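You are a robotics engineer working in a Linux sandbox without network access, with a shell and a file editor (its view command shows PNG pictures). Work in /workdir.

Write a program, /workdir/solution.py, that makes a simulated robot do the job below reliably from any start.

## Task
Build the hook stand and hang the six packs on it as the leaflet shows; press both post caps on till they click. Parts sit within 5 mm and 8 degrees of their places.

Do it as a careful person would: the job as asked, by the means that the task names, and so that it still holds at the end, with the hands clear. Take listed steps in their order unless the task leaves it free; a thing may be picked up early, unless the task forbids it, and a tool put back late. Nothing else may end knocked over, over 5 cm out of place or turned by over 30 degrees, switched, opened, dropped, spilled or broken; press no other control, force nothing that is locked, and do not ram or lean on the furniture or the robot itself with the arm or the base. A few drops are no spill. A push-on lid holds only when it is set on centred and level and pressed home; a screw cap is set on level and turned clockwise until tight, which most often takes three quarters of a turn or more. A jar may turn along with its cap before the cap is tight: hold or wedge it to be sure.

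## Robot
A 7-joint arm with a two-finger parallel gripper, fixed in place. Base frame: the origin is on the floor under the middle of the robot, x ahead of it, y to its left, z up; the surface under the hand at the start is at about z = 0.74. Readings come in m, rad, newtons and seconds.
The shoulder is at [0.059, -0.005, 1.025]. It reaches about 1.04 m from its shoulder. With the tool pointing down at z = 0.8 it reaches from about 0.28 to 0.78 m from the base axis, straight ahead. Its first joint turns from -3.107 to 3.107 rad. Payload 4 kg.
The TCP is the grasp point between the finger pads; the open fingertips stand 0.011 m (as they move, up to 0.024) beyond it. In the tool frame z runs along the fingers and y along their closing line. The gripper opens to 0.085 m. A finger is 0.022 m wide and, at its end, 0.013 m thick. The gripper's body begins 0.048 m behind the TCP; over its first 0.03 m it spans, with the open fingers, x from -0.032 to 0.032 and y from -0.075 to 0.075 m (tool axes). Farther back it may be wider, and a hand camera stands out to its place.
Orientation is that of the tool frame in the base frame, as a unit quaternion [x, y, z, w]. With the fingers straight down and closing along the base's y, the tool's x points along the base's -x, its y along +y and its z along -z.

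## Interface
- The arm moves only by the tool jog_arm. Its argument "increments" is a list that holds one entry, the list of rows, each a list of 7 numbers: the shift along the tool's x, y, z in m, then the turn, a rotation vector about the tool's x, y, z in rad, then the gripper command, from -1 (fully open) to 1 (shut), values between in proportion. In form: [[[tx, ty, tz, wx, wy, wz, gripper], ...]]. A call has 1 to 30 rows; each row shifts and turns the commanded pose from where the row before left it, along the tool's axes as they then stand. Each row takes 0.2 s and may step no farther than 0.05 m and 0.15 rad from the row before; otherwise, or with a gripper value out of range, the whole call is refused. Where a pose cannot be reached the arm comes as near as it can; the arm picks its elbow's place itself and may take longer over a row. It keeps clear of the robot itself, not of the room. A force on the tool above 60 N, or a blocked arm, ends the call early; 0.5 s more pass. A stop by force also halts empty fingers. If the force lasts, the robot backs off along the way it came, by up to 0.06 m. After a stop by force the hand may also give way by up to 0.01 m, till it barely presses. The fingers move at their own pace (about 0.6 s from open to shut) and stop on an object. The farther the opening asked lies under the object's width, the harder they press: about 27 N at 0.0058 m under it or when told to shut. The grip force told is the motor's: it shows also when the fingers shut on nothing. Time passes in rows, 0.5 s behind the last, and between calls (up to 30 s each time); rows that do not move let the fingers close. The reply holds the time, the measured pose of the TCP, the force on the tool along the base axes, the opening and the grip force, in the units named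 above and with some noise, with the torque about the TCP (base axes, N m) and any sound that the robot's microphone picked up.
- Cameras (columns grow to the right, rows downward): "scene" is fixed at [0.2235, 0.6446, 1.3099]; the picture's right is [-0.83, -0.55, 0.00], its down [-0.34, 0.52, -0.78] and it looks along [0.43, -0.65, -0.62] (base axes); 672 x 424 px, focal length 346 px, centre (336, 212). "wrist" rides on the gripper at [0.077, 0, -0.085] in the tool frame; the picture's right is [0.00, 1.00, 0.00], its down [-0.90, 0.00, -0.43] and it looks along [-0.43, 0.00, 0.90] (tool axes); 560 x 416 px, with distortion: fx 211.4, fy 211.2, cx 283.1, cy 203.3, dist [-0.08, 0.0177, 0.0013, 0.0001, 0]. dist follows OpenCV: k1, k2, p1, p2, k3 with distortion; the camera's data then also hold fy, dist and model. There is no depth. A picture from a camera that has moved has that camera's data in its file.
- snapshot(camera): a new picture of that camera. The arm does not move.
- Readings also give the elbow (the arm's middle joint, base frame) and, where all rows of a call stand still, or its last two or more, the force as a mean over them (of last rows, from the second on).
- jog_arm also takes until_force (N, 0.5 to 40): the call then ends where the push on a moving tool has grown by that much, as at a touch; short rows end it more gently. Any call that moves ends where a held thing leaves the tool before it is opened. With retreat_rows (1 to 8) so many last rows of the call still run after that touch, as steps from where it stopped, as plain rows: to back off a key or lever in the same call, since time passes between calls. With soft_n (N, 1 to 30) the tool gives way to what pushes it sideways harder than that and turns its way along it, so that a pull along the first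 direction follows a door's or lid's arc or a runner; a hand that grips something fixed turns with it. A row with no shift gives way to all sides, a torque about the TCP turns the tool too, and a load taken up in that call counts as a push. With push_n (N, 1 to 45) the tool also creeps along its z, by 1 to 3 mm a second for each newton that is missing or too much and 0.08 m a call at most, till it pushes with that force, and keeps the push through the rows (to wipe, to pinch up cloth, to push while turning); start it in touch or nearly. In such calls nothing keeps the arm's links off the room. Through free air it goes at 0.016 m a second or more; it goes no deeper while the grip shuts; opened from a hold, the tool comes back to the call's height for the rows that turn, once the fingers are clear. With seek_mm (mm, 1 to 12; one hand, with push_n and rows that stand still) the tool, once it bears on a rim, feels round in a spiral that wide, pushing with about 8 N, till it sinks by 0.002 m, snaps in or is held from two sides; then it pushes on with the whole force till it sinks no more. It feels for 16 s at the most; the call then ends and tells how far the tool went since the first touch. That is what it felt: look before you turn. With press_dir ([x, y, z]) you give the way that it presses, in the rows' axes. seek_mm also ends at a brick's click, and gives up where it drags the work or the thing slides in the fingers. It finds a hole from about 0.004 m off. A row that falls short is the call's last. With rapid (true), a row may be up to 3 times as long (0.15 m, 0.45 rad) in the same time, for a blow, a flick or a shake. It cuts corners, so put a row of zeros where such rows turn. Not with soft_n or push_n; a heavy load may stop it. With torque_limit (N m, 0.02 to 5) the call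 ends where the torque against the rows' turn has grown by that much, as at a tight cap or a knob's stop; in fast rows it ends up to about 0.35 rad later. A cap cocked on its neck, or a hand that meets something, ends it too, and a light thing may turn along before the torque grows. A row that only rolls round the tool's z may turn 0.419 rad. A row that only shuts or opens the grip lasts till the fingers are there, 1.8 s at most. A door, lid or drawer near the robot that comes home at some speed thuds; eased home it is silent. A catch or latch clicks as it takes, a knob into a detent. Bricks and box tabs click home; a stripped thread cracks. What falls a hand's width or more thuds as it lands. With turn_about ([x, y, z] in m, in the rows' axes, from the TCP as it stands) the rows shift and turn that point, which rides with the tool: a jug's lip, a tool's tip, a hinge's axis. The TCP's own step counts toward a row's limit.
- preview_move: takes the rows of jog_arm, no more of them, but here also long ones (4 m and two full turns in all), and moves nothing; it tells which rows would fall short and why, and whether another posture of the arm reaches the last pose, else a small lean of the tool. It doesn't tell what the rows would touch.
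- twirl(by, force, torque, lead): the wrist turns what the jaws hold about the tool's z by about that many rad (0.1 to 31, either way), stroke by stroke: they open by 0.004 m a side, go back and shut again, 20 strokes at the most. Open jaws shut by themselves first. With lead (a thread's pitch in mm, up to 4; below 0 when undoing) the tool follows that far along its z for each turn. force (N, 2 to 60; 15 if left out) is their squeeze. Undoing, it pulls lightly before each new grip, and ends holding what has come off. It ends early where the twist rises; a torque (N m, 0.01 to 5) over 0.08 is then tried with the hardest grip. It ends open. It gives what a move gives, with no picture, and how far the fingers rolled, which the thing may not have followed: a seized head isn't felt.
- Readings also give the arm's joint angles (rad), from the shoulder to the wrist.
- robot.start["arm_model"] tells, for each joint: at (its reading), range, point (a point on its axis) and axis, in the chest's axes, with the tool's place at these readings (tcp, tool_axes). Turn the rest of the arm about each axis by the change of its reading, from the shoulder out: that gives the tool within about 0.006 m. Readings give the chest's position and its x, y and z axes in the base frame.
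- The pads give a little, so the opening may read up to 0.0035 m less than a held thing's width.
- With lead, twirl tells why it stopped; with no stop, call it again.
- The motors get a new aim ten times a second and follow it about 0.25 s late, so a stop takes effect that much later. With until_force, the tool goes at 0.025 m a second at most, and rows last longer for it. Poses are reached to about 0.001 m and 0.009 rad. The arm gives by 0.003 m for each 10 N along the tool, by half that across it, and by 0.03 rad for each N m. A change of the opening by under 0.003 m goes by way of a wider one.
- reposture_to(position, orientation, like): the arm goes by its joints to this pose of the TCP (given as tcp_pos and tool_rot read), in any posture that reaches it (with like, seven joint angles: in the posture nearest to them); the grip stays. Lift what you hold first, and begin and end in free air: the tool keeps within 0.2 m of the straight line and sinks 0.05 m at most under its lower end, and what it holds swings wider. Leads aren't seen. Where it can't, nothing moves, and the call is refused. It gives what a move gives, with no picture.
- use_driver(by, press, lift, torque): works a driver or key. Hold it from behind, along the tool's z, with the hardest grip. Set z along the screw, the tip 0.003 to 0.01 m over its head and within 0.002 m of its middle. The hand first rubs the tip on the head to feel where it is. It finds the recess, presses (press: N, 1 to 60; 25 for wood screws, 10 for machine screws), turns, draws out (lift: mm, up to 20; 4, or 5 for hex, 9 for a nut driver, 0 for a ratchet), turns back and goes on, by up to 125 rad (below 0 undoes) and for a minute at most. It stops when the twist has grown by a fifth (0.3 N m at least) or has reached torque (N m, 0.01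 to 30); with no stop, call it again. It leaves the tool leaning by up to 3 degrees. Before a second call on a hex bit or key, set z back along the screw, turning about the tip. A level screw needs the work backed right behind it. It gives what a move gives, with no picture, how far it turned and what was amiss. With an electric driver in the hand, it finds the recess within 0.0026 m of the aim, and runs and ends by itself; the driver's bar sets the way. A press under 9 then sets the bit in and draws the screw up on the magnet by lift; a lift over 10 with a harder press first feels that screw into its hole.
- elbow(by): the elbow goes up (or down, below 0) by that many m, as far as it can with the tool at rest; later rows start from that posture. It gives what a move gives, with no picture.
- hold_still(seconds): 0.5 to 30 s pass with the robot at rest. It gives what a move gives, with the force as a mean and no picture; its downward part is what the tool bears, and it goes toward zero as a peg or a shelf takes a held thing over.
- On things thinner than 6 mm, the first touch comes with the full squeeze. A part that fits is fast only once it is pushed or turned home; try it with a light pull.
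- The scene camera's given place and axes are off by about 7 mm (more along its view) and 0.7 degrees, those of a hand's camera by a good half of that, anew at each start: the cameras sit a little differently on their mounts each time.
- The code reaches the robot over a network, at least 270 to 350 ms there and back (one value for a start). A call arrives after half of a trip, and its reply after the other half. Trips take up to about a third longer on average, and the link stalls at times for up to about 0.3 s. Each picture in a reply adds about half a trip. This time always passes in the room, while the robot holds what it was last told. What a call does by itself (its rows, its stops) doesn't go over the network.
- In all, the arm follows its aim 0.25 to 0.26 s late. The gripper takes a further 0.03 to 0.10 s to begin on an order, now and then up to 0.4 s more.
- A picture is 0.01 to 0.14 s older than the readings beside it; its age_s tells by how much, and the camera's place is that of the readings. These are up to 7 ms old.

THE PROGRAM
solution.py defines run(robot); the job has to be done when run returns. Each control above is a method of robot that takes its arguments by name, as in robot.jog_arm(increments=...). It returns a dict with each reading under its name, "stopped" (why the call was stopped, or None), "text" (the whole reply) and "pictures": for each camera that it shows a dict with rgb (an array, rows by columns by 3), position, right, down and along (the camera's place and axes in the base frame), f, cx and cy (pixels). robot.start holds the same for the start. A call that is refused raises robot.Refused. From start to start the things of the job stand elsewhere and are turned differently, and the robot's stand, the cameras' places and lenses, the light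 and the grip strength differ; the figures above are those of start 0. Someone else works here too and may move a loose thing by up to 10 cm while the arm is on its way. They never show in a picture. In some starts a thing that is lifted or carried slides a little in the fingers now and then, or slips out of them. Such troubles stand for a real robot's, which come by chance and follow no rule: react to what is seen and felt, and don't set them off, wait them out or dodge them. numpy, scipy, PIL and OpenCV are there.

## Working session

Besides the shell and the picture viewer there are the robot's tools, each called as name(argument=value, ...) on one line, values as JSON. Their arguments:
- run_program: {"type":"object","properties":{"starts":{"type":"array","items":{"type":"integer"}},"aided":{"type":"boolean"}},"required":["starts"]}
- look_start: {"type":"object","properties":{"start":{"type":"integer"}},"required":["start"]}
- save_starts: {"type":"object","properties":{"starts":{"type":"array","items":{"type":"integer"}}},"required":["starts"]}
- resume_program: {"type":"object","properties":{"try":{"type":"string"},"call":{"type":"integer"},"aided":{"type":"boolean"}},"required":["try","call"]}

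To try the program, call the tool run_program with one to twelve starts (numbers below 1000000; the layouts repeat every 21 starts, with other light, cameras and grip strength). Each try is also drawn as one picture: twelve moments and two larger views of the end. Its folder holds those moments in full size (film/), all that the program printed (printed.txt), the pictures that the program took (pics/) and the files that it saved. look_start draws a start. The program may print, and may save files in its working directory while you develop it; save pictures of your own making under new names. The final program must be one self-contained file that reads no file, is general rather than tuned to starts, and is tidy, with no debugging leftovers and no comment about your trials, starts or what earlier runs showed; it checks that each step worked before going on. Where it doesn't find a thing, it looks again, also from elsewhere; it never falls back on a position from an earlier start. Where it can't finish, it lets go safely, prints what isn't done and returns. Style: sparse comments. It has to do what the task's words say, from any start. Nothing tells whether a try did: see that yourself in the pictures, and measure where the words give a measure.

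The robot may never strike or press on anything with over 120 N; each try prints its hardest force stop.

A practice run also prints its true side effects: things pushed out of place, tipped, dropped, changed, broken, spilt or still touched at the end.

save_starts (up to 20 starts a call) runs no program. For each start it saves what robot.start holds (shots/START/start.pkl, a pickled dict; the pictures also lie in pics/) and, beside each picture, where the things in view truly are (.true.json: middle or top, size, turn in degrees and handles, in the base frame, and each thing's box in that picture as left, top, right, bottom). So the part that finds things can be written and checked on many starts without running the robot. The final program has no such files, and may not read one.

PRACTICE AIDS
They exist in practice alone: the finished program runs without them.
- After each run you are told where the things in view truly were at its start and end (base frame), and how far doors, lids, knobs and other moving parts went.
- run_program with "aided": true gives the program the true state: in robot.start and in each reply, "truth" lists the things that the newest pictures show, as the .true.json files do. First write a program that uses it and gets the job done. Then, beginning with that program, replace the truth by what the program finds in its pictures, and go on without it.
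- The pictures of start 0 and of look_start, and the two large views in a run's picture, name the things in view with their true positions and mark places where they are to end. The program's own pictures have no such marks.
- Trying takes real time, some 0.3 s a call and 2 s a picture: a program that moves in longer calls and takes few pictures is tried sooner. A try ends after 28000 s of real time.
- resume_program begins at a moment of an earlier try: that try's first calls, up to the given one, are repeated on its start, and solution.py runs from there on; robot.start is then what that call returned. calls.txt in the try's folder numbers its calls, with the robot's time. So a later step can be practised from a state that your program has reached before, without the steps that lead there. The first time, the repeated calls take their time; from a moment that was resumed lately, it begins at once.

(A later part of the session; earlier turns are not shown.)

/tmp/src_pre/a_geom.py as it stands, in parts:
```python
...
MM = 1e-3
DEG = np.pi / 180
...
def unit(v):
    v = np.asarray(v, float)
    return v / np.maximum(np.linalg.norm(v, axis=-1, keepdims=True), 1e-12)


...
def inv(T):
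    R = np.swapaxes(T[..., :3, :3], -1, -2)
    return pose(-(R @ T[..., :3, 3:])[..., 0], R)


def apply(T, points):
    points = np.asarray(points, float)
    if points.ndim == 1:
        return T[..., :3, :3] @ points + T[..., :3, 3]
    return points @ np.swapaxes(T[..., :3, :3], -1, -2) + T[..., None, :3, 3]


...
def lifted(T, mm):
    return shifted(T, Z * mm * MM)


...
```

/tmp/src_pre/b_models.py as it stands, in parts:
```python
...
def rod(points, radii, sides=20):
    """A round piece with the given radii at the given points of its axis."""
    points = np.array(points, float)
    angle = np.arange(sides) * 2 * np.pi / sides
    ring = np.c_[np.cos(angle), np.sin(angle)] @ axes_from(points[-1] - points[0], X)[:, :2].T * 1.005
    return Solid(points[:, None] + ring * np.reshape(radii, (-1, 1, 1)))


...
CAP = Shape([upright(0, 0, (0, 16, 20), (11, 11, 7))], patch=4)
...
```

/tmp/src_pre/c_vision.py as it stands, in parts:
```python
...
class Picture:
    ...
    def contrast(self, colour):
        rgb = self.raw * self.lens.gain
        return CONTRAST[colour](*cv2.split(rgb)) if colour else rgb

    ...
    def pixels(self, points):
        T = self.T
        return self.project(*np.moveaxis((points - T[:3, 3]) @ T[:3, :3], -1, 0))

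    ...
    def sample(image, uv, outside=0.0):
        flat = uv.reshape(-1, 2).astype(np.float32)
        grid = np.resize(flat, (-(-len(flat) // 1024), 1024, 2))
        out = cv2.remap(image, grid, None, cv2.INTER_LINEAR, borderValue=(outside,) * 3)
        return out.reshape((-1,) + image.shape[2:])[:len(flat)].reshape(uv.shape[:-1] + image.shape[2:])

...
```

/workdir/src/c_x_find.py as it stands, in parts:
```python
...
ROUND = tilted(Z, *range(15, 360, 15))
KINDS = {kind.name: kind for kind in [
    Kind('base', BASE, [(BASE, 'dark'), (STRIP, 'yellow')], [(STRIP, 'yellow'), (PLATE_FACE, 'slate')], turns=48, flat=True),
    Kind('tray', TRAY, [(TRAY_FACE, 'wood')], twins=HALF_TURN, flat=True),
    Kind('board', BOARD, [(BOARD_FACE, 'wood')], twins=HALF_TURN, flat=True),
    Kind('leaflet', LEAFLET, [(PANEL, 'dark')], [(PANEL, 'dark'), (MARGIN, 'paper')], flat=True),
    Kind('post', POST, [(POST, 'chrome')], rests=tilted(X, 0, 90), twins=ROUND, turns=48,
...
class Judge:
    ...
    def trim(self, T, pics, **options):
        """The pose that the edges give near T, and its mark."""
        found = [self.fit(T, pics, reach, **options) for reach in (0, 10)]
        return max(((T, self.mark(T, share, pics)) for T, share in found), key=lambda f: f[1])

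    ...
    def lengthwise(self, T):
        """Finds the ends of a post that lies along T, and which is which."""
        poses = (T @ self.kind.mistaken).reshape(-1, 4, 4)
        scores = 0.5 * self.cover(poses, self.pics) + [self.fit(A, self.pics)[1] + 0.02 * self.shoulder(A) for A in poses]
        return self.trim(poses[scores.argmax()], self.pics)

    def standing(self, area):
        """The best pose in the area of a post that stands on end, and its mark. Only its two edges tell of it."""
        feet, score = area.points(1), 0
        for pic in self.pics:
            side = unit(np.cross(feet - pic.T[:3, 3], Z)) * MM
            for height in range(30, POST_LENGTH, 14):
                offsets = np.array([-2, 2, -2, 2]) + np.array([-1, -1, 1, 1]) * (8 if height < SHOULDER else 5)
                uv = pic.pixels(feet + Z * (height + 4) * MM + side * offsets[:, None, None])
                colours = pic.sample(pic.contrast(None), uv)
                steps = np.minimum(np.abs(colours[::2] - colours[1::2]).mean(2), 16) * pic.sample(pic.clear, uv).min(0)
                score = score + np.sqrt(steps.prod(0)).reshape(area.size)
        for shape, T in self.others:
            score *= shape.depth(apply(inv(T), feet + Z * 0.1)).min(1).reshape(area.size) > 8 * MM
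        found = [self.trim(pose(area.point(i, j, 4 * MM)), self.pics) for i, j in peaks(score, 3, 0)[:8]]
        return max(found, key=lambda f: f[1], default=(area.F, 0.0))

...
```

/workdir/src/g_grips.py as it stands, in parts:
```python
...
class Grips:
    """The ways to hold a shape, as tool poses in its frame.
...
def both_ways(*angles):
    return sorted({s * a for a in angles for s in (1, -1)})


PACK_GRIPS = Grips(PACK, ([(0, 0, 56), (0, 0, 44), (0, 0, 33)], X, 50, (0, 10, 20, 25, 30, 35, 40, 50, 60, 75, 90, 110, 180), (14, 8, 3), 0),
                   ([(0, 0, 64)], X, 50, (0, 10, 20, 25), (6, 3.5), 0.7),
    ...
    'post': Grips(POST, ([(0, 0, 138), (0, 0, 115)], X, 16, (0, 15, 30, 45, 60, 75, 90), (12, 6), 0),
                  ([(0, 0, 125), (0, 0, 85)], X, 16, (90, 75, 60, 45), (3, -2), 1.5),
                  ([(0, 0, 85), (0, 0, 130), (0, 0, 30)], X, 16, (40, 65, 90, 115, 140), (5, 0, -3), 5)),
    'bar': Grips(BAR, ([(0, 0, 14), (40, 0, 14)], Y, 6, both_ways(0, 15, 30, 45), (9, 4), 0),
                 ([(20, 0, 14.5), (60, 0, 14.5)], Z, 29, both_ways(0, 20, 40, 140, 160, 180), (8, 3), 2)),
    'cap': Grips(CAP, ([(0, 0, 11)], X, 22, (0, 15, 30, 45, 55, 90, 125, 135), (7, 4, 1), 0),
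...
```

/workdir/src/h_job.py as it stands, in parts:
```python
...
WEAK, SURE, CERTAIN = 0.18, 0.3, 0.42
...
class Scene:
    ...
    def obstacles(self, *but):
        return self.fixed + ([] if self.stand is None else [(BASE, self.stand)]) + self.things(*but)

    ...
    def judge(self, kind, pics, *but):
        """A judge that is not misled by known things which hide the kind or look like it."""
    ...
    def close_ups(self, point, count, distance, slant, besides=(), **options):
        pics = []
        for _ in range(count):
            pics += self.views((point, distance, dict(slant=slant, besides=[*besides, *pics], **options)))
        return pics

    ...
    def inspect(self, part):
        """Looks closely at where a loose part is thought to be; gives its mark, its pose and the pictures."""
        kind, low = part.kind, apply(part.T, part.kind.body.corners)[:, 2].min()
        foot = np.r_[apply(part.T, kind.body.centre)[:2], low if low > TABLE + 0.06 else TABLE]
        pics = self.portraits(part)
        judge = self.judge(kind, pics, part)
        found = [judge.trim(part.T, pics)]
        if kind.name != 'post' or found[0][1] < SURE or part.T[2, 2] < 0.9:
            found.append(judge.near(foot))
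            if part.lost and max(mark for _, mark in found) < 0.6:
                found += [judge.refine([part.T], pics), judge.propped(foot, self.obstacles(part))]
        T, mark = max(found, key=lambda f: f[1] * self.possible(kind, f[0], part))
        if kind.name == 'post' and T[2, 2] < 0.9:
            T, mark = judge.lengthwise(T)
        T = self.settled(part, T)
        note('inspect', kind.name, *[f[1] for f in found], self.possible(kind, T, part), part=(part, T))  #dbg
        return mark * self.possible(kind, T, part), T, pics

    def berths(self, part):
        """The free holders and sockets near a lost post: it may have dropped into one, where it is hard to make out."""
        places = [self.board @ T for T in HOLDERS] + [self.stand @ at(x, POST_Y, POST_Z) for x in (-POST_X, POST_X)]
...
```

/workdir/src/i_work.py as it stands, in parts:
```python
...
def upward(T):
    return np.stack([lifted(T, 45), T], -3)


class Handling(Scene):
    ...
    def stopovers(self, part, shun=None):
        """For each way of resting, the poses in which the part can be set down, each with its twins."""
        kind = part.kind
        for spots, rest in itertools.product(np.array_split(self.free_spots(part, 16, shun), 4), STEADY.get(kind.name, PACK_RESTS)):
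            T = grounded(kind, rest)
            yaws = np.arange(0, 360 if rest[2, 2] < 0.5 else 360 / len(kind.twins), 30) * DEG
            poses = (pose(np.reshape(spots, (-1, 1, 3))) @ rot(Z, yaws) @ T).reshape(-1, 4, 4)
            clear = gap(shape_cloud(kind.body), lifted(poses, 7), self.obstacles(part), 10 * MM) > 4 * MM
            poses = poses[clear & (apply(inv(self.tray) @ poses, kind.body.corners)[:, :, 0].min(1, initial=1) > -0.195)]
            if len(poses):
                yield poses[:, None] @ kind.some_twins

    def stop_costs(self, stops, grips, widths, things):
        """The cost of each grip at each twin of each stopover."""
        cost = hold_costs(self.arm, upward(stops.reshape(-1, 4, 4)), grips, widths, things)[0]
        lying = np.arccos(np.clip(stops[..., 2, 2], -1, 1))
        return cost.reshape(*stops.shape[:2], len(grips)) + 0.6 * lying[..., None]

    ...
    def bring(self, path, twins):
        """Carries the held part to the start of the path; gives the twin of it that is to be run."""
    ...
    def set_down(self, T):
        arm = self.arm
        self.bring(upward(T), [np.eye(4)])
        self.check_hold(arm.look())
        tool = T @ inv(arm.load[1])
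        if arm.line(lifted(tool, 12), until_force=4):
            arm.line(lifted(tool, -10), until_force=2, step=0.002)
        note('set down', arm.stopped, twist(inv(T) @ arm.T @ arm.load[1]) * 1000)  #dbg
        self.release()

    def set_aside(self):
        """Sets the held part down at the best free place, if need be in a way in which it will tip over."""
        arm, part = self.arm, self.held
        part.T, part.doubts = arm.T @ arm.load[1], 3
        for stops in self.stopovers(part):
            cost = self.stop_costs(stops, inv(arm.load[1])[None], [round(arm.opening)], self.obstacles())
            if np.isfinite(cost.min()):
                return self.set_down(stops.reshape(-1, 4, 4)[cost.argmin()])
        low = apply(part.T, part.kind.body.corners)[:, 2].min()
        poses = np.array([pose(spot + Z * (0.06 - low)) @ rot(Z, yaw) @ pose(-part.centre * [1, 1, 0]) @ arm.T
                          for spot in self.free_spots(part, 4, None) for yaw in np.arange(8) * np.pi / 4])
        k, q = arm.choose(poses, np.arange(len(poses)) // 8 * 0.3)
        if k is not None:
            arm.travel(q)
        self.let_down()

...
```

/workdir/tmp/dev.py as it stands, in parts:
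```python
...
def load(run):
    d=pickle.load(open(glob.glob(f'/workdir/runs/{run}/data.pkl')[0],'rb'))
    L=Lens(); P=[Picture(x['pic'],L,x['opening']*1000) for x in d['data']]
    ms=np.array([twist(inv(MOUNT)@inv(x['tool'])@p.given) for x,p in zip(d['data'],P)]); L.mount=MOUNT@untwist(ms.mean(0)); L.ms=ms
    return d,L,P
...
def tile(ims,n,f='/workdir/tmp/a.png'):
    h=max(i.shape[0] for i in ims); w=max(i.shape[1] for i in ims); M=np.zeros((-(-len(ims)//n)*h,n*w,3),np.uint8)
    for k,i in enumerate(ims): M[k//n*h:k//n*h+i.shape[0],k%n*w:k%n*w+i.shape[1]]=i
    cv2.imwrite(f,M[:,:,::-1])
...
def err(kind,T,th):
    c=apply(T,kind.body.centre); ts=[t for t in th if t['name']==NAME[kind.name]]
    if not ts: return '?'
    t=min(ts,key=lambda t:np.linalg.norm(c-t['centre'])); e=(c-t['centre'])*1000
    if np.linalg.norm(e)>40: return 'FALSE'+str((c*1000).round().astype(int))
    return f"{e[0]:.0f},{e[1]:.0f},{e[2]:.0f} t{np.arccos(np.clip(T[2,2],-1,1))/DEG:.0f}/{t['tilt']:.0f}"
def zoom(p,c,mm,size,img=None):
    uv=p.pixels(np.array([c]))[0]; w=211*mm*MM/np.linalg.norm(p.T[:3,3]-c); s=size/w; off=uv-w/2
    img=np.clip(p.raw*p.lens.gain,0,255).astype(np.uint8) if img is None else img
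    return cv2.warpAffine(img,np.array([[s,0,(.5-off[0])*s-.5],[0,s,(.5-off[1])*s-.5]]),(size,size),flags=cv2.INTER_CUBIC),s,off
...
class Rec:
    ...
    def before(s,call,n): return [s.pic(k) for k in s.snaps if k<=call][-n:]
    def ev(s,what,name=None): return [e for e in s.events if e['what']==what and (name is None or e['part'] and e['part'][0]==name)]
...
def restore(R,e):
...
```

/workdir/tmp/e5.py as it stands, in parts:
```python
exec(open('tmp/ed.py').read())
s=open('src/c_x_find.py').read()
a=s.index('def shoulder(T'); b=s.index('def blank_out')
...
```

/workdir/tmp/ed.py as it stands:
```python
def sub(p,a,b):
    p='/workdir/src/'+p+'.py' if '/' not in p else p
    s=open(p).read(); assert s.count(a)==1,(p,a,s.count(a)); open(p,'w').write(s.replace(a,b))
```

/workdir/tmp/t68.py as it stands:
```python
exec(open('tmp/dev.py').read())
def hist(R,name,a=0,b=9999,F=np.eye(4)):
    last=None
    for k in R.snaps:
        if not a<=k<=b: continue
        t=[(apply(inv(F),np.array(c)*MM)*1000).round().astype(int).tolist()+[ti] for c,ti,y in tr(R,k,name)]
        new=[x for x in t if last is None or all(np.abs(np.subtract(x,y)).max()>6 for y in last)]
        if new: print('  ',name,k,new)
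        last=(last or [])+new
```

```bash
cd /workdir; export OMP_NUM_THREADS=1 OPENBLAS_NUM_THREADS=1; sed -n 1,36p src/c_vision.py; sed -n 122,160p src/b_models.py; grep -n "inspect cap" runs/018_start134/log.txt | head -12
cat > tmp/t90.py <<'E'
exec(open('tmp/t68.py').read())
R=Rec('018_start134'); ims=[]
for e in R.ev('inspect','cap')[:9]:
    T=e['part'][1]
    for p in R.before(e['call'],2):
        im,s,off=zoom(p,apply(T,CAP.centre),45,160); ims.append(im)
tile(ims,6)
E
python3 tmp/t90.py
```

```text
# ---------------------------------------------------------------- pictures

def soft(x, edge, width):
    return np.clip((x - edge) / width + 0.5, 0, 1)


# For each colour: a plain contrast that falls at its border, and how surely a pixel has it.
CONTRAST = {
    'blue': lambda r, g, b: b - r,
    'green': lambda r, g, b: g - (r + r + b) / 3,
    'orange': lambda r, g, b: r - g,
    'red': lambda r, g, b: 0.7 * r - g,
    'yellow': lambda r, g, b: (g - b) * 0.8,
    'dark': lambda r, g, b: -(r + g) / 2,
    'wood': lambda r, g, b: (r - b) - 0.25 * r,
}
MATCH = {
    'blue': lambda r, g, b: soft((b - r) / (b + 15), 0.27, 0.2) * soft((b - g) / (b + 15), 0.15, 0.15),
    'green': lambda r, g, b: soft((g - np.maximum(r, b)) / (g + 15), 0.15, 0.16),
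    'orange': lambda r, g, b: soft((r - g - 0.6 * (g - b)) / (r + 15), 0.135, 0.08) * soft((g - b) / (r + 15), 0.12, 0.08),
    'blue print': lambda r, g, b: soft((b - r) / (b + 15), 0.12, 0.12),
    'green print': lambda r, g, b: soft((g - r) / (g + 15), 0.04, 0.08) * soft((g - b) / (g + 15), 0.05, 0.06),
    'orange print': lambda r, g, b: soft((r - g) / (r + 15), 0.16, 0.1) * soft((r - g) / (np.abs(r - b) + 4), 0.5, 0.08),
    'red': lambda r, g, b: soft((r - g) / (r + 15), 0.42, 0.2) * (1 - soft((g - b) / (r + 15), 0.14, 0.08)),
    'yellow': lambda r, g, b: soft((g - b - 1.5 * np.maximum(r - g, 0)) / (g + 15), 0.27, 0.12)
    * soft((r - g + 0.2 * (g - b)) / (g + 15), -0.05, 0.06),
    'dark': lambda r, g, b: (1 - soft(r, 95, 40)) * (1 - soft(np.abs(r - b) + np.abs(r - g), 42, 20)),
    'slate': lambda r, g, b: (1 - soft(r, 140, 40)) * (1 - soft(np.abs(r - b) + np.abs(r - g), 18, 14)),
    'wood': lambda r, g, b: soft((r - b) / (r + 10), 0.3, 0.12) * (1 - soft(np.abs((r - g) / (r + 10) - 0.21), 0.15, 0.06)),
    'paper': lambda r, g, b: soft(b / (r + 1), 0.89, 0.05) * soft(g, 95, 40),
}
VIVID = ('blue', 'green', 'orange', 'red', 'yellow')
HANDS = {}
RANDOM = np.random.default_rng(0)

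POST = Shape([upright(0, 0, (0, SHOULDER), 8), upright(0, 0, (SHOULDER, POST_LENGTH - 5, POST_LENGTH), (5, 5, 3))], step=4)
BAR = Shape([box(117, 3, (0, NOTCH_FLOOR))] + [upright(s * POST_X, 0, (0, 30), 11.5) for s in (-1, 1)]
            + [Solid([(x, y, z) for y in (-3, 3) for x, z in
                      ((a, NOTCH_FLOOR), (b, NOTCH_FLOOR), (a + 2, 29), (b - 2, 29))])
               for a, b in ((-119, -91), (-69, -51), (-29, -11), (11, 29), (51, 69), (91, 119))], step=4)
CAP = Shape([upright(0, 0, (0, 16, 20), (11, 11, 7))], patch=4)
HOOK = Shape([slab(9.5, [(s * 6.4, 0), (s * 5.6, 0), (s * 3.4, 4), (s * 3.4, CLIP_DEPTH), (s * 6.4, CLIP_DEPTH)])
              for s in (-1, 1)]
             + [box(9.5, 6.4, (CLIP_DEPTH, 25)), box(9.5, 3, (25, 41)),
                rod(ROD[:2], ROD_RADIUS), rod(ROD[1:], ROD_RADIUS)], step=2, patch=4)
PACK = Shape([box(25, 10, (0, 66)), box(25, 1, (66, 98))],
             [m for s in (-1, 1) for m in ring_marks((0, s, HOLE_Z), HOLE_RADIUS, s * Y)
              + [((-24, s * 10, z), (24, s * 10, z), s * Y, way) for z, way in ((18, Z), (46, -Z))]],
             paint=lambda p, n: 1.0 - (np.abs(n[:, 1]) > 0.9) * ((p[:, 2] < 66) | (np.hypot(p[:, 0], p[:, 2] - HOLE_Z) < HOLE_RADIUS)))
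PRINT = Shape([box(25, 10, (0, 66))], step=0, patch=9, paint=lambda p, n: 0.8 * (np.abs(n[:, 1]) > 0.9))
SIGN = Shape([box(95, 2, (47, 97))] + [box((x - w, x + w), d, z) for x in (-40, 40)
                                       for w, d, z in ((10, 6.4, (0, 25)), (6, 3, (25, 47)))], step=0)
SIGN_FACE = Shape([box(95, 2, (47, 97))], [((-94, 2 * s, z), (94, 2 * s, z), s * Y, way) for s in (-1, 1) for z, way in ((83, Z), (97, -Z))],
                  step=4, patch=8, paint=lambda p, n: 1.0 - (np.abs(n[:, 1]) > 0.9) * (p[:, 2] > 83))
BAR_IN_PLACE = Shape([Solid(s.corners / MM + (0, POST_Y, BAR_Z)) for s in BAR.solids], step=4, patch=0)
CAPS_IN_PLACE = Shape([Solid(CAP.corners / MM + (x, POST_Y, CAP_Z)) for x in (-POST_X, POST_X)], patch=0)
PLATE_FACE = Shape([box(150, (-45, 75), (0, PLATE))], step=0, patch=14)


def bulk(*solids):
    return Shape(solids, step=0, patch=0)


TRAY_FACE = Shape([box(160, 115, (0, 8))], step=8, patch=25)
TRAY = bulk(box(160, 115, (0, 8)), box((127, 133), 106, (8, 48)), *[box((x - 2, x + 2), 110, (8, 12)) for x in (-41, -68, -111, -139)])
RACK = bulk(box((-95, 145), (165, 275), (0, 12)), *[box((x - 4, x + 4), (163, 277), (8, 64)) for x in range(-75, 126, 50)])
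SHELVES = bulk(box((-75, 160), (310, 800), (0, 450)), box((-175, -75), (335, 800), (0, 300)), box((230, 450), (345, 800), (0, 300)))
NEXT_BENCH = bulk(box((-220, 700), (-1500, -830), (0, 70)))
BOARD_FACE = Shape([box(160, 100, (0, 8))], step=8, patch=25)
HOLDERS = [at(x, -62, 8) for x in (40, 120)]
BOARD = bulk(box(160, 100, (0, 8)), box(62, (2, 8), (8, 34)), *[upright(x, 70, (8, 34), 5) for x in (-128, 128)],
             *[upright(x, -62, (8, 34), 13) for x in (40, 120)])


66:245 578s c78 w9 inspect cap 0.55 0.72 True  <err 0.8,-0.2,0.0 t0/0>
73:269 631s c82 w10 inspect cap 0.82 0.81 True  <err 1.1,-1.1,3.5 t0/180>
76:275 652s c86 w10 inspect cap 0.81 0.79 True  <err 1.1,-1.2,3.7 t0/180>
98:329 795s c95 w13 inspect cap 0.81 0.83 True  <err 1.0,-0.7,3.2 t0/180>
120:383 936s c102 w15 inspect cap 0.78 0.79 True  <err 0.1,-0.8,3.8 t0/180>
142:434 1076s c110 w17 inspect cap 0.78 0.80 True  <err 0.7,-0.7,3.8 t0/180>
164:487 1219s c117 w20 inspect cap 0.80 0.80 True  <err 0.2,-0.5,2.9 t0/180>
186:540 1361s c124 w22 inspect cap 0.80 0.82 True  <err 0.6,-1.1,3.4 t0/180>
208:592 1504s c132 w25 inspect cap 0.78 0.81 True  <err 0.5,-0.2,3.4 t0/180>
230:645 1648s c141 w27 inspect cap 0.80 0.83 True  <err 0.5,-0.5,3.3 t0/180>
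```

View /workdir/tmp/a.png

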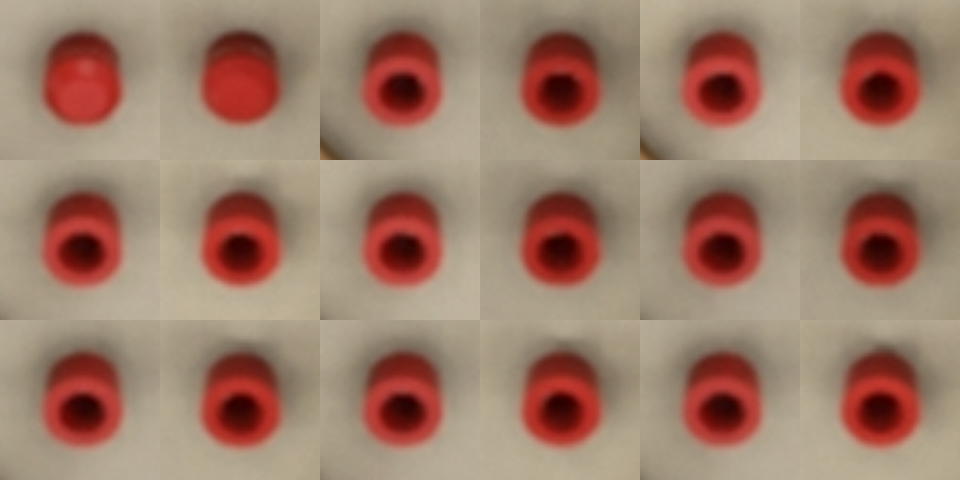

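```bash
cd /workdir; export OMP_NUM_THREADS=1 OPENBLAS_NUM_THREADS=1; cat tmp/ed.py; cat tmp/t65.py | head -80; sed -n '/^def finger_tip/,$p' src/b_models.py; cat src/e_world.py | sed -n 1,55p
```

```text
def sub(p,a,b):
    p='/workdir/src/'+p+'.py' if '/' not in p else p
    s=open(p).read(); assert s.count(a)==1,(p,a,s.count(a)); open(p,'w').write(s.replace(a,b))
exec(open('tmp/t64.py').read().split("if __name__")[0])
class Stop(Exception): pass
def setup(n,name):
    j=mk(n); j.parts=[Part(KINDS[a],T,None) for a,T,*_ in L[n][1]['parts'] if T is not None]
    slot=[s for s in j.slots if s.kind.name==name][-1]
    for s in j.slots[:j.slots.index(slot)]:
        p=next(p for p in j.parts if p.kind is s.kind and not p.slot); p.T=j.way_in(s)[-1]; p.slot,s.part,s.done=s,p,True
    return j,slot,next(p for p in j.parts if p.kind is slot.kind and not p.slot)
def recover(j,slot):
    log=[]
    def pick(part,path,g,stance,q): j.held=part; j.tool=part.T@stance; log.append(f'{part.kind.name[:2]}{GRIPS[part.kind.name].width[g]:.0f}'); j.vacate(part); j.g=g; return True
    def set_down(T):
        k=j.held.kind
        if k.name=='hook' and T[2,2]<-.3:
            c=apply(T,HOOK.centre); A=grounded(k,T@rot(Y,np.pi/4)); B=grounded(k,T@rot(Y,-np.pi/4)); T=pose(np.r_[c[:2],apply(T,HOOK.corners)[:,2].min()])@min(A,B,key=lambda A:abs(A[2,2])); log.append('tip')
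        j.held.T=T; j.held=None; log.append('>up' if T[2,2]>.5 else '>lie')
    def aside(): raise Trouble('aside')
    j.pick,j.set_down,j.set_aside=pick,set_down,aside; j.locate=lambda p:None; j.check_neighbours=lambda p:None
    try:
        for k in range(6):
            if j.fetch(slot): return True,log
    except Trouble as t: log.append(str(t)[-14:])
    return False,log
RESTS={'cap':tilted(X,0,90,90,180),'post':tilted(X,90),'bar':tilted(X,90),'sign':[rot(X,np.pi/2+0.045)]}
if __name__=='__main__':
  N=int(sys.argv[1])
  for name in sys.argv[2:]:
    rng=np.random.default_rng(int(os.environ.get('S',2))); kind=KINDS[name]; res=[]; t0=time.time()
    for n in L:
        c=0
        while c<N:
            j,slot,part=setup(n,name); rests=RESTS.get(name,kind.rests if name=='hook' else tilted(X,0,90,90,90)+tilted(Y,90))
            p=np.array([rng.uniform(-170,200),rng.uniform(-720,150),0])*MM; k=rng.integers(len(rests))
            if os.environ.get('NEAR'): ps=np.array([rng.uniform(-150,150),rng.uniform(-100,90),0])*MM; p=apply(inv(j.tray)@j.stand,ps)
            T=pose(apply(j.tray,p))@rot(Z,rng.uniform(0,7))@grounded(kind,rests[k])
            for up in (0,6,8,None):
                if up is None or gap(shape_cloud(kind.body),lifted(T,up+0.5)[None],j.obstacles(part)[1:])[0]>0: break
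            if up is None: continue
            part.T=lifted(T,up); r=np.hypot(*part.centre[:2]); c+=1
            ok,log=recover(j,slot); res.append((ok,n,round(float(r),2),int(k),(ps if os.environ.get('NEAR') else p)[:2].round(3).tolist(),int(heading((inv(j.stand)@part.T if 0 else inv(j.stand)@T)[:3,1])/DEG),' '.join(log)))
    import collections
    print(name,sum(r[0] for r in res),'/',len(res),round(time.time()-t0),collections.Counter(r[-1] for r in res if r[0]).most_common(6))
    for r in [r for r in res if not r[0]][:int(os.environ.get('SHOW',7))]: print('   ',*r[1:])
def finger_tip(opening):
    """How far the fingertips stand beyond the TCP, in mm, at an opening in mm."""
    return np.sqrt(57.5 ** 2 - (opening / 2 - 5.7) ** 2) - 33


def link(half, a, b, r):
    angle = np.arange(8) * np.pi / 4
    return slab(half, [(y + r * np.cos(t), z + r * np.sin(t)) for y, z in (a, b) for t in angle])


MOUNT = pose(np.array([77, 0, -84.6]) * MM, axes_from([-0.4303, 0, 0.9027], Y))


def hand_solids(opening):
    a, tip = opening / 2, finger_tip(opening)
    finger = [slab(11, [(a, tip), (a + 8, tip), (a + 13, tip - 5), (a + 13, tip - 38), (a, tip - 38)]),
              slab(14, [(a + 2, tip - 36), (a + 14, tip - 30), (a + 32, tip - 49), (a + 28, tip - 57), (a + 2, tip - 50)]),
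              link(19.5, (13.2, -77.5), (a + 7.5, tip - 45), 7.5),
              link(14, (62, -89.5), (68, -39), 6.5), link(11, (30.6, -83.5), (62, -89.5), 7)]
    camera = Solid(apply(MOUNT, box(18, 22, (-28, -1)).corners) / MM)
    return (finger + [Solid(s.corners * [1, -1, 1] / MM) for s in finger]
            + [box(30, 38, (-100, -56)), rod([(0, 0, -85), (0, 0, -150)], (38, 44), 12), camera,
               box((35, 80), 22, (-135, -108)), box((40, 82), 46, (-190, -135)), box((-58, -35), 20, (-135, -95))])


# ---------------------------------------------------------------- keeping clear

class Cloud:
    """Points over a moving body, in small bunches so that far ones are ruled out at once."""

    def __init__(self, points, size=32):
        bunches = [points]
        while len(bunches[0]) > size:
            order = [b[np.argsort(b[:, np.ptp(b, axis=0).argmax()])] for b in bunches]
            bunches = [half for b in order for half in np.array_split(b, 2)]
        self.points = np.array([b[np.arange(len(bunches[0])) % len(b)] for b in bunches])
        self.centres = self.points.mean(1)
        self.radii = np.linalg.norm(self.points - self.centres[:, None], axis=2).max(1)


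CLOUDS = {}


def hand_cloud(opening):
    key = int(round(opening))
    if key not in CLOUDS:
        solids = hand_shape(key).solids
        tips = Shape(solids[0:2] + solids[5:7], step=3, patch=3.5)
        rest = Shape([solids[2], solids[7]] + solids[10:], step=0, patch=7)
        CLOUDS[key] = Cloud(np.r_[tips.edge, tips.skin, rest.skin, rest.corners])
    return CLOUDS[key]


def shape_cloud(shape):
    if shape not in CLOUDS:
        dense = Shape(shape.solids, step=0, patch=5)
        CLOUDS[shape] = Cloud(np.r_[dense.skin, dense.corners])
    return CLOUDS[shape]


def gap(cloud, poses, things, enough=20 * MM):
    """How far the cloud stays from the things (shape, pose) at each of its poses, up to enough."""
    if len(poses) > 1000:
        return np.concatenate([gap(cloud, some, things, enough) for some in np.array_split(poses, len(poses) // 500)])
    least = np.full(len(poses), enough)
    centres = apply(poses, cloud.centres)
    for shape, T in things:
        near = np.linalg.norm(centres - apply(T, shape.centre), axis=2) - cloud.radii - shape.radius < enough
        i, k = np.nonzero(near)
        if len(i):
            back = inv(T)
            close = shape.depth(apply(back, centres[i, k])).min(1) - cloud.radii[k] < least[i]
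            i, k = i[close], k[close]
            for s in range(0, len(i), 400):
                local = apply(back @ poses[i[s:s + 400]], cloud.points[k[s:s + 400]])
                np.minimum.at(least, i[s:s + 400], shape.depth(local.reshape(-1, 3)).reshape(len(local), -1).min(1))
    return least
```

```bash
cd /workdir; export OMP_NUM_THREADS=1 OPENBLAS_NUM_THREADS=1; cat > tmp/e7.py <<'E'
exec(open('tmp/ed.py').read())
sub('c_x_find','''    def standing(self, area):''','''    def hollow(self, T):
        """How plainly a cap at T shows the hole in its foot; below 0 if the foot is seen to be closed."""
        score = 0.0
        for pic in self.pics:
            square = unit(T[:3, 3] - pic.T[:3, 3]) @ T[:3, 2]
            middle, rim = (pic.sample(pic.contrast(None), pic.pixels(apply(T @ np.array(ROUND), X * r * MM)))[..., 0] for r in (2.5, 8.5))
            score += square * (square > 0.4) * (0.7 - np.percentile(middle, 25) / (np.median(rim) + 1))
        return score

    def open_end(self, T):
        """Finds which end of a cap that stands or lies along T is the open one."""
        flipped = T @ self.kind.mistaken[1, 0]
        return self.trim(flipped if self.hollow(flipped) > self.hollow(T) else T, self.pics)

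    def standing(self, area):''')
sub('h_job','''            T, mark = judge.lengthwise(T)
''','''            T, mark = judge.lengthwise(T)
        if kind.name == 'cap' and mark > WEAK:
            if abs(T[2, 2]) < 0.7:
                end = T[:3, 2] * np.sign(-T[:2, 2] @ T[:2, 3])
                pics += self.close_ups(apply(T, CAP.centre), 1, 0.14, 0, wish=end + Z, hiders=self.obstacles(part))
            T, mark = self.judge(kind, pics, part).open_end(T)
''')
sub('i_work','''            poses = poses[clear & (apply(inv(self.tray) @ poses, kind.body.corners)[:, :, 0].min(1, initial=1) > -0.195)]
''','''            x, y, z = np.moveaxis(apply(inv(self.tray) @ poses, kind.body.corners), -1, 0)
            poses = poses[clear & (x.min(1) > -0.195) & ((z.min(1) < 4 * MM) | (np.abs(y).max(1) < 0.115))]
''')
sub('g_grips','''PACK_GRIPS = Grips(''','''def bites(angle, *reaches):
    """The depths at which the corner of a slanting fingertip gets that far past the middle of a rod."""
    return (np.array(reaches) - 11 * abs(np.cos(angle * DEG))) / np.sin(angle * DEG)


PACK_GRIPS = Grips(''')
sub('g_grips','''                  ([(0, 0, 125), (0, 0, 85)], X, 16, (90, 75, 60, 45), (3, -2), 1.5),
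                  ([(0, 0, 85), (0, 0, 130), (0, 0, 30)], X, 16, (40, 65, 90, 115, 140), (5, 0, -3), 5)),''',
'''                  *[([(0, 0, 125), (0, 0, 85)], X, 16, [a], bites(a, 6, 4), 1.5) for a in (90, 75, 60, 45)],
                  *[([(0, 0, 85), (0, 0, 130), (0, 0, 30)], X, 16, [a], bites(a, 6, 4, 2), 5) for a in (40, 65, 90, 115, 140)]),''')
sub('g_grips','''both_ways(0, 20, 40, 140, 160, 180), (8, 3), 2)),''','''both_ways(0, 20, 40, 140, 160, 180), (8, 3, 1), 2)),''')
sub('i_work','''        self.bring(upward(T), [np.eye(4)])
''','''        self.bring(upward(lifted(T, 3)), [np.eye(4)])
''')
sub('i_work','''            cost = self.stop_costs(stops, inv(arm.load[1])[None]''','''            cost = self.stop_costs(lifted(stops, 3), inv(arm.load[1])[None]''')
E
python3 tmp/e7.py; grep -n "def lifted" -A4 src/a_geom.py; grep -n "def shifted" -A5 src/a_geom.py; grep -n "def apply" -A5 src/a_geom.py
cat > tmp/t91.py <<'E'
exec(open('tmp/t68.py').read())
for run in sys.argv[1:]:
    R=Rec(run)
    for e in R.ev('inspect','cap')[:7]:
        j=restore(R,e); T=e['part'][1]; pics=R.before(e['call'],2); part=j.parts[e['part'][2]]
        J=j.judge(KINDS['cap'],pics,part); F=T@KINDS['cap'].mistaken[1,0]; A,m=J.open_end(T)
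        print(run,e['call'],round(T[2,2],2),'hollow',round(J.hollow(T),2),round(J.hollow(F),2),'->',round(A[2,2],2),round(m,2),err(KINDS['cap'],A,pics[-1].truth))
E
python3 tmp/t91.py 018_start134 018_start126 018_start131 018_start135 018_start143; grep -n "STAGED" runs/018*/log.txt | cut -c1-110
```

```text
62:def lifted(T, mm):
63-    return shifted(T, Z * mm * MM)
64-
65-
66-def twist(T):
58:def shifted(T, d):
59-    return pose(d) @ T
60-
61-
62-def lifted(T, mm):
63-    return shifted(T, Z * mm * MM)
51:def apply(T, points):
52-    points = np.asarray(points, float)
53-    if points.ndim == 1:
54-        return T[..., :3, :3] @ points + T[..., :3, 3]
55-    return points @ np.swapaxes(T[..., :3, :3], -1, -2) + T[..., None, :3, 3]
56-
018_start134 245 1.0 hollow 0.0 -0.65 -> 1.0 0.73 1,-0,0 t0/0
018_start134 269 1.0 hollow 0.0 0.57 -> -1.0 0.67 1,-1,1 t178/180
018_start134 275 1.0 hollow 0.0 0.55 -> -1.0 0.66 1,-1,1 t178/180
018_start134 329 1.0 hollow 0.0 0.58 -> -1.0 0.68 1,-1,1 t178/180
018_start134 383 1.0 hollow 0.0 0.58 -> -1.0 0.66 0,-1,1 t177/180
018_start134 434 1.0 hollow 0.0 0.59 -> -1.0 0.67 1,-1,1 t178/180
018_start134 487 1.0 hollow 0.0 0.6 -> -1.0 0.7 0,-1,0 t178/180
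018_start126 212 1.0 hollow 0.0 -0.87 -> 1.0 0.86 -1,0,-0 t0/0
018_start126 251 1.0 hollow 0.0 -0.78 -> 1.0 0.87 -1,0,0 t1/0
018_start126 283 -0.11 hollow 0.0 -0.63 -> -0.08 0.79 -1,1,-1 t95/90
018_start126 291 -0.07 hollow 0.0 -0.54 -> -0.02 0.81 -0,1,-0 t91/90
018_start126 300 -0.01 hollow 0.0 -0.54 -> 0.03 0.8 -0,1,-0 t88/90
018_start126 309 -0.08 hollow 0.0 -0.68 -> -0.01 0.76 -1,1,-1 t90/90
018_start126 335 0.0 hollow 0.0 -0.01 -> -0.01 0.88 -1,1,-0 t91/90
018_start131 170 1.0 hollow 0.0 -0.79 -> 1.0 0.77 0,2,-0 t0/0
018_start131 198 1.0 hollow 0.0 -0.74 -> 1.0 0.77 0,2,-0 t0/0
018_start131 206 1.0 hollow 0.0 -0.79 -> 1.0 0.78 1,2,0 t1/0
018_start131 247 1.0 hollow 0.0 -0.87 -> 1.0 0.76 1,2,-0 t0/0
018_start135 239 1.0 hollow 0.0 -0.77 -> 1.0 0.8 1,-1,-0 t0/0
018_start135 276 1.0 hollow 0.0 -0.81 -> 1.0 0.82 1,-2,-0 t0/0
018_start143 236 1.0 hollow 0.0 -0.72 -> 1.0 0.81 -1,-1,0 t0/0
018_start143 272 1.0 hollow 0.0 -0.65 -> 1.0 0.83 -0,-0,0 t1/0
018_start143 297 1.0 hollow 0.0 0.61 -> -1.0 0.72 -0,-1,1 t179/180
018_start143 303 1.0 hollow 0.0 0.58 -> -1.0 0.71 -0,-1,1 t178/180
018_start143 357 1.0 hollow 0.0 0.6 -> -1.0 0.73 -1,-1,1 t179/180
018_start143 466 0.03 hollow 0.0 0.0 -> 0.02 0.78 -1,-1,1 t89/90
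018_start143 500 -0.1 hollow 0.0 0.0 -> -0.1 0.82 -0,-1,1 t96/90
runs/018_start126/log.txt:26:70 172s c32 w3 STAGED post [54.3 -643.7 262.7] 
runs/018_start126/log.txt:80:262 584s c75 w10 STAGED cap [-99.9 -404.2 261.3] 
runs/018_start126/log.txt:160:509 1136s c120 w17 STAGED pack [7.5 -247.4 268.2] 
runs/018_start127/log.txt:24:69 166s c27 w3 STAGED post [92.8 -542.8 317.8] 
runs/018_start127/log.txt:67:209 503s c61 w8 STAGED cap [-93.1 -762.5 234.0] 
runs/018_start129/log.txt:20:74 175s c24 w3 STAGED pack [-86.6 -413.1 290.3] 
runs/018_start129/log.txt:84:273 603s c61 w9 STAGED cap [-91.1 -283.4 394.5] 
runs/018_start130/log.txt:32:100 243s c32 w4 STAGED post [134.3 -663.4 291.4] 
runs/018_start130/log.txt:51:144 372s c66 w6 STAGED sign [-0.8 -590.1 182.5] 
runs/018_start130/log.txt:152:468 1131s c180 w17 STAGED bar [-36.1 -520.2 253.8] 
runs/018_start131/log.txt:56:180 387s c49 w6 STAGED cap [-35.1 -528.2 117.2] 
runs/018_start131/log.txt:169:560 1282s c107 w18 STAGED pack [-4.0 -56.0 184.7] 
runs/018_start134/log.txt:70:254 595s c80 w9 STAGED cap [-54.4 -757.7 175.0] 
runs/018_start135/log.txt:21:71 169s c28 w3 STAGED post [153.9 -425.9 311.6] 
runs/018_start136/log.txt:36:104 242s c39 w4 STAGED post [14.4 -476.6 371.9] 
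runs/018_start136/log.txt:58:175 398s c53 w7 STAGED bar [10.1 -360.7 330.5] 
runs/018_start140/log.txt:36:113 272s c43 w4 STAGED post [-116.4 -542.7 403.6] 
runs/018_start140/log.txt:90:293 640s c81 w10 STAGED hook [-116.3 -46.8 114.8] 
runs/018_start140/log.txt:195:642 1392s c130 w19 STAGED pack [-158.1 -104.1 133.2] 
runs/018_start143/log.txt:26:69 167s c29 w3 STAGED post [63.2 -419.7 378.0] 
runs/018_start143/log.txt:89:282 642s c95 w11 STAGED cap [-77.2 -494.1 219.9] 
runs/018_start144/log.txt:61:189 450s c63 w7 STAGED bar [108.9 -474.4 139.9] 
runs/018_start144/log.txt:103:335 763s c93 w12 STAGED cap [56.9 -426.2 302.3] 
runs/018_start144/log.txt:136:440 985s c107 w14 STAGED hook [-23.3 -192.2 176.4] 
runs/018_start144/log.txt:407:1257 2881s c235 w36 STAGED sign [9.3 -590.8 195.6] 
```

```bash
cd /workdir; grep -n -v "inspect\|neighbour\|site\|candidate" runs/018_start130/log.txt | sed -n 12,75p | cut -c1-170
```

```text
19:57 150s c23 w2 plan hook 2.58 10 True 350 0.00 
20:62 159s c23 w2 pick hook 10 0.73 [0.7 15.1] [0.4 0.1 -1.6 5.6 -36.5 24.1]  <err 1.6,-0.7,-0.2 t4/4>
21:66 166s c23 w2 grip None 12.80 12.20 42.80 [0.100 0.000 -0.100] [-0.2 0.3 -0.7 4.4 3.8 1.0] 
22:73 180s c24 w3 in hand 0.73 0.73 [0.2 -0.0 0.2 0.3 3.8 -0.3]  <err 0.6,-0.2,0.5 t4/4>
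23:75 186s c24 w3 set down stopped in row 8: the force on the tool changed by as much as was asked; the commanded pose now lies on the row's line, as far along as the too
24:78 191s c24 w3 --- a post 
29:89 218s c31 w3 plan post 0.18 1 False 78 0.09 
30:95 233s c32 w4 pick post 1 0.70 [0.4 8.7] [-0.1 -0.2 -0.0 -1.2 0.6 13.7]  <err 0.2,-0.1,0.0 t0/0>
31:99 240s c32 w4 grip None 16 15.80 42.90 [0.300 -0.200 0.400] [0.7 0.9 -0.3 1.4 -2.5 5.2] 
32:100 243s c32 w4 STAGED post [134.3 -663.4 291.4] 
33:101 248s c32 w4 TROUBLE the part left the fingers None 
35:111 265s c35 w4 review 
36:111 265s c35 w4 --- a post 
41:119 291s c62 w5 blocked post 11.53 sign 
47:135 351s c65 w6 move sign False 
48:135 351s c65 w6 plan sign 2.69 7 True 195 0.00 
49:139 362s c66 w6 pick sign 7 0.98 [0.131 0.722] [0.2 1.0 -0.0 8.1 1.5 -0.3]  <err 0.5,0.4,-0.1 t0/0>
50:143 370s c66 w6 grip None 4 4.00 38.60 [0.6 -1.6 -0.4] [-0.0 -0.1 0.4 0.0 0.0 -4.7] 
51:144 372s c66 w6 STAGED sign [-0.8 -590.1 182.5] 
52:145 378s c66 w6 TROUBLE the part left the fingers None 
55:161 411s c69 w7 review 
57:161 411s c69 w7 --- a post 
62:168 426s c81 w7 plan post 14.22 151 True 78 0.08 
63:173 444s c82 w7 pick post 151 0.67 [0.3 4.1] [-0.0 -0.3 -0.2 -6.2 0.1 0.4]  <err 0.3,0.3,-0.2 t90/90>
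64:176 450s c82 w7 grip None 16 15.00 42.30 [-0.400 -1.000 0.900] [0.1 -0.3 0.2 1.9 -0.1 -1.0] 
65:177 454s c82 w7 !! jog_arm None stopped in row 5: the held thing left the tool; the commanded pose is now the measured one 
66:177 454s c82 w7 TROUBLE the part left the fingers stopped in row 5: the held thing left the tool; the commanded pose is now the measured one 
67:179 456s c82 w7 !! jog_arm None stopped in row 1: the held thing left the tool; the commanded pose is now the measured one 
71:201 503s c89 w8 review 
72:201 503s c89 w8 --- a post 
77:208 524s c101 w9 plan post 12.57 146 True 78 0.12 
78:214 547s c102 w9 pick post 146 0.69 [0.073 0.648] [0.4 -0.0 0.1 1.3 0.5 123.8]  <err 0.3,0.0,0.0 t90/90>
79:219 555s c102 w9 grip None 16 15.60 42.30 [0.100 0.600 0.200] [0.5 -1.2 0.4 5.3 -2.0 0.5] 
80:220 557s c102 w9 !! jog_arm None stopped in row 4: the held thing left the tool; the commanded pose is now the measured one 
81:220 557s c102 w9 TROUBLE the part left the fingers stopped in row 4: the held thing left the tool; the commanded pose is now the measured one 
84:240 600s c107 w10 review 
85:240 600s c107 w10 --- a post 
90:247 619s c118 w10 plan post 14.30 151 True 78 0.14 
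91:252 638s c119 w10 pick post 151 0.72 [0.2 3.2] [-0.2 0.1 -0.0 1.3 2.2 11.9]  <err 0.7,0.0,-0.1 t90/90>
92:257 646s c119 w10 grip None 16 14.30 42.90 [-0.500 0.400 0.100] [-0.0 -0.5 -1.0 3.1 -3.8 -3.5] 
93:258 648s c119 w10 !! jog_arm None stopped in row 3: the held thing left the tool; the commanded pose is now the measured one 
94:258 648s c119 w10 TROUBLE the part left the fingers stopped in row 3: the held thing left the tool; the commanded pose is now the measured one 
102:298 735s c132 w12 review 
103:298 735s c132 w12 --- a post 
108:305 753s c144 w12 plan post 14.26 151 True 78 0.07 
109:310 769s c144 w12 pick post 151 0.76 [0.2 2.3] [-3.7 1.5 -0.1 5.4 16.9 133.9]  <err 0.6,-0.6,0.1 t90/90>
110:315 778s c144 w13 grip None 16 14.80 42.80 [0.200 0.100 -0.300] [-0.1 0.1 -0.1 2.4 1.6 -0.3] 
111:317 783s c144 w13 !! reposture_to thud the held thing left the tool; the commanded pose is now the measured one 
112:317 783s c144 w13 TROUBLE the part left the fingers the held thing left the tool; the commanded pose is now the measured one 
116:340 832s c150 w13 review 
117:340 832s c150 w13 --- a post 
121:349 854s c162 w14 plan post 15.22 103 True 78 0.12 
122:354 870s c162 w14 pick post 103 0.57 [0.4 2.5] [-0.7 0.9 -0.2 3.3 3.4 -26.7]  <err 0.9,0.2,-0.1 t90/90>
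123:359 879s c162 w14 grip None 16 15.70 43.10 [0.400 1.000 0.400] [-0.5 -0.0 -0.2 -5.8 4.0 8.9] 
124:364 891s c163 w14 in hand 0.73 0.76 [-0.7 -0.1 0.2 -1.3 1.8 -3.8]  <err -0.1,-1.4,0.1 t90/90>
125:366 896s c163 w14 set down stopped in row 9: the force on the tool changed by as much as was asked; the commanded pose now lies on the row's line, as far along as the
126:369 901s c163 w14 --- a post 
128:377 922s c167 w15 plan post 4.08 59 False 78 0.11 
129:382 934s c168 w15 pick post 59 0.85 [0.4 5.1] [0.3 -0.3 0.8 -11.8 4.2 46.7]  <err 0.1,-0.2,0.2 t90/90>
130:385 940s c168 w15 grip None 16 15.40 42.50 [0.200 -0.200 0.100] [0.0 0.3 -0.5 1.1 2.8 -2.3] 
131:392 955s c168 w15 in hand 0.81 0.82 [-0.2 0.1 0.3 -1.2 -7.0 1.2]  <err 0.8,-0.9,0.6 t0/0>
132:392 955s c168 w15 stand 0.71 0.96 [0.3 -0.4 -0.0 -0.0 0.0 3.0] 
133:396 966s c168 w15 in 0 True [-1.5 0.9 2.3 -4.3 -3.8 7.5] [-0.200 -0.100 -0.900] False 
134:409 992s c169 w15 sight post 0.41 1.03 0.22 [-0.7 -0.3 -0.1 3.4 -1.6 -0.0]  <err 0.2,0.6,0.2 t0/0>
```

```bash
cd /workdir; grep -n -v "inspect\|neighbour\|site\|candidate\|review\|---" runs/018_start130/log.txt | awk -F: '$1>134 && $1<215' | cut -c1-160; ls runs/018_start130
```

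```text
138:417 1012s c176 w16 plan post 0.17 0 False 78 0.09 
139:422 1025s c177 w16 pick post 0 0.71 [0.7 2.0] [0.4 0.8 -0.3 1.3 -0.5 18.6]  <err 0.1,-0.3,-0.2 t0/0>
140:427 1034s c177 w16 grip None 16 15.50 43.10 [0.100 0.500 0.700] [-0.7 -0.5 -0.2 3.0 7.4 0.0] 
141:432 1043s c177 w16 in hand 0.73 0.73 [0.0 0.0 0.0 -3.0 2.1 -0.0]  <err -0.2,-0.1,8.5 t0/0>
142:432 1043s c177 w16 stand 0.91 0.75 [-0.147 -0.620 0.001 -0.003 -0.000 0.878] 
143:436 1053s c177 w16 in 0 True [0.4 -0.5 -8.3 -5.1 4.2 -4.7] [0.700 -1.500 0.000] False 
144:437 1070s c177 w16 seek None 7.48 [7.4 -3.5 6.6] False 
145:451 1098s c178 w16 sight post 0.46 0.85 0.04 [0.022 0.143 -0.838 0.471 0.439 0.000]  <err 0.8,-0.3,-0.5 t0/0>
149:458 1112s c180 w17 plan bar 0.54 13 False 88 0.14 
150:462 1120s c180 w17 pick bar 13 0.85 [0.3 2.9] [-0.081 0.208 0.063 -1.275 -0.256 -0.034]  <err 0.5,0.0,0.2 t0/0>
151:467 1128s c180 w17 grip None 6 6.00 42.30 [-0.800 0.200 0.800] [0.2 -0.1 -0.0 -4.0 -6.0 1.4] 
152:468 1131s c180 w17 STAGED bar [-36.1 -520.2 253.8] 
153:469 1137s c180 w17 TROUBLE the part left the fingers None 
161:489 1171s c184 w17 plan bar 0.73 12 False 88 0.14 
162:494 1180s c184 w17 pick bar 12 0.77 [0.6 9.4] [0.031 0.141 0.025 0.669 0.225 -0.295]  <err 0.7,-0.6,0.5 t0/0>
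163:497 1186s c184 w17 grip None 6 6.00 42.20 [-0.100 0.000 0.100] [-0.3 -0.3 0.4 2.0 0.0 0.1] 
164:502 1197s c185 w18 in hand 0.75 0.80 [-0.4 0.0 0.1 0.1 -7.1 -0.6]  <err 0.9,-1.3,3.3 t0/0>
165:502 1197s c185 w18 stand 0.84 0.66 [-0.085 -0.540 0.002 -0.001 -0.001 -0.780] 
166:505 1204s c185 w18 in 0 True [-0.6 -0.2 -3.2 -2.9 -3.0 0.1] [0.100 -0.600 0.000] False 
167:506 1222s c185 w18 seek None 3.24 [-3.4 -4.9 7.4] False 
168:517 1247s c185 w18 sight bar 0.83 0.70 0.54 [0.5 -0.3 0.2 9.2 1.8 0.3]  <err 0.5,-0.8,0.5 t0/0>
173:532 1292s c193 w19 plan cap 1.11 3 False 36 0.22 
174:537 1301s c193 w19 pick cap 3 0.84 [0.058 0.822] [0.1 0.0 -0.0 -0.7 1.0 -1.5]  <err 0.8,-0.5,0.0 t0/0>
175:541 1308s c193 w19 grip None 22 21.70 42.70 [-0.200 0.000 0.000] [0.2 0.2 0.3 3.4 4.5 4.8] 
176:546 1320s c193 w19 in hand 0.90 0.92 [0.006 0.002 0.467 -0.022 -0.065 0.001]  <err -0.1,-1.1,-1.2 t0/0>
177:546 1320s c193 w19 stand 0.90 0.81 [0.0 -0.2 0.0 -0.0 0.0 3.9] 
178:550 1328s c193 w19 in 0 False [1.6 0.7 1.4 -2.5 15.4 2.5] [-0.6 -0.6 18.5] True 
179:563 1351s c194 w20 sight cap 0.85 1.01 1.45 [0.2 -0.0 -0.9 19.1 16.6 0.2]  <err 0.8,-0.6,-0.6 t1/0>
183:571 1370s c201 w20 blocked cap inf sign 
186:579 1397s c202 w21 move sign False 
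187:579 1397s c203 w21 plan sign 9.49 146 True 195 0.00 
188:584 1408s c203 w21 pick sign 146 0.89 [0.9 10.2] [0.1 0.6 0.0 9.6 -0.4 -0.8]  <err 1.1,0.8,-0.8 t92/93>
189:587 1414s c203 w21 grip None 20 18.80 43.10 [1.400 -0.600 -0.300] [0.2 -0.4 -0.3 1.1 -3.3 4.3] 
190:592 1428s c204 w21 in hand 0.82 0.82 [0.0 -0.0 -0.2 0.3 -5.7 -3.9]  <err 0.3,-1.1,-1.3 t0/1>
191:594 1434s c204 w21 set down stopped in row 8: the force on the tool changed by as much as was asked; the commanded pose now lies on the row's line, as far a
194:606 1462s c208 w21 plan cap 0.99 2 False 36 0.18 
195:610 1470s c208 w21 pick cap 2 0.83 [0.1 1.9] [-0.0 -0.1 0.0 -2.1 1.2 14.0]  <err 0.4,-0.8,0.0 t0/0>
196:615 1478s c208 w22 grip None 22 21.20 42.60 [0.000 0.900 -0.500] [1.0 -0.4 -0.1 2.6 -3.0 -0.9] 
197:620 1489s c209 w22 in hand 0.98 0.98 [-0.049 -0.003 0.002 0.025 -0.379 0.001]  <err 0.8,-0.8,-0.3 t0/0>
198:620 1489s c209 w22 stand 0.91 0.39 [0.050 -0.352 0.002 -0.001 -0.001 0.228] 
199:624 1498s c209 w22 in 0 False [0.2 2.2 1.2 -8.6 -1.7 5.0] [-0.9 0.4 20.8] True 
200:638 1523s c209 w22 lean 0.64 [-0.1 40.1 172.0] 
201:638 1523s c209 w22 sight cap 0.64 0.77 1.81 [-0.1 0.8 -0.6 30.0 9.9 0.1]  <err 1.2,-0.1,-0.3 t2/0>
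205:645 1544s c211 w22 plan hook 1.10 10 False 49 1.05 
206:650 1551s c211 w22 pick hook 10 0.64 [0.5 8.5] [-0.3 -0.1 0.1 0.9 8.5 3.9]  <err 0.4,0.3,-0.3 t4/4>
207:654 1559s c211 w22 grip None 12.80 12.90 43.00 [0.100 0.000 -0.500] [0.1 -0.3 -0.6 -4.9 2.5 5.0] 
208:659 1570s c211 w23 in hand 0.64 0.65 [-0.205 -0.024 -0.032 0.500 0.411 -0.809]  <err -0.2,-0.6,0.3 t0/1>
209:659 1570s c211 w23 stand 0.93 0.94 [0.258 -0.791 0.000 -0.001 0.000 -0.947] 
210:661 1575s c211 w23 in 0 True [0.2 0.7 -0.5 -1.4 3.3 -4.6] [-0.500 0.700 1.000] False 
211:673 1597s c212 w23 lean 0.61 [0.2 39.8 172.0] 
212:673 1597s c212 w23 sight hook 0.65 0.52 0.34 [-0.4 -0.3 -0.1 -5.8 -0.3 -1.3]  <err 1.0,0.0,-1.1 t2/2>
calls.txt
film
film.png
log.txt
pics
pics0.bin
pics1.bin
pics2.bin
pics3.bin
printed.txt
rec0.part
solution.py
```

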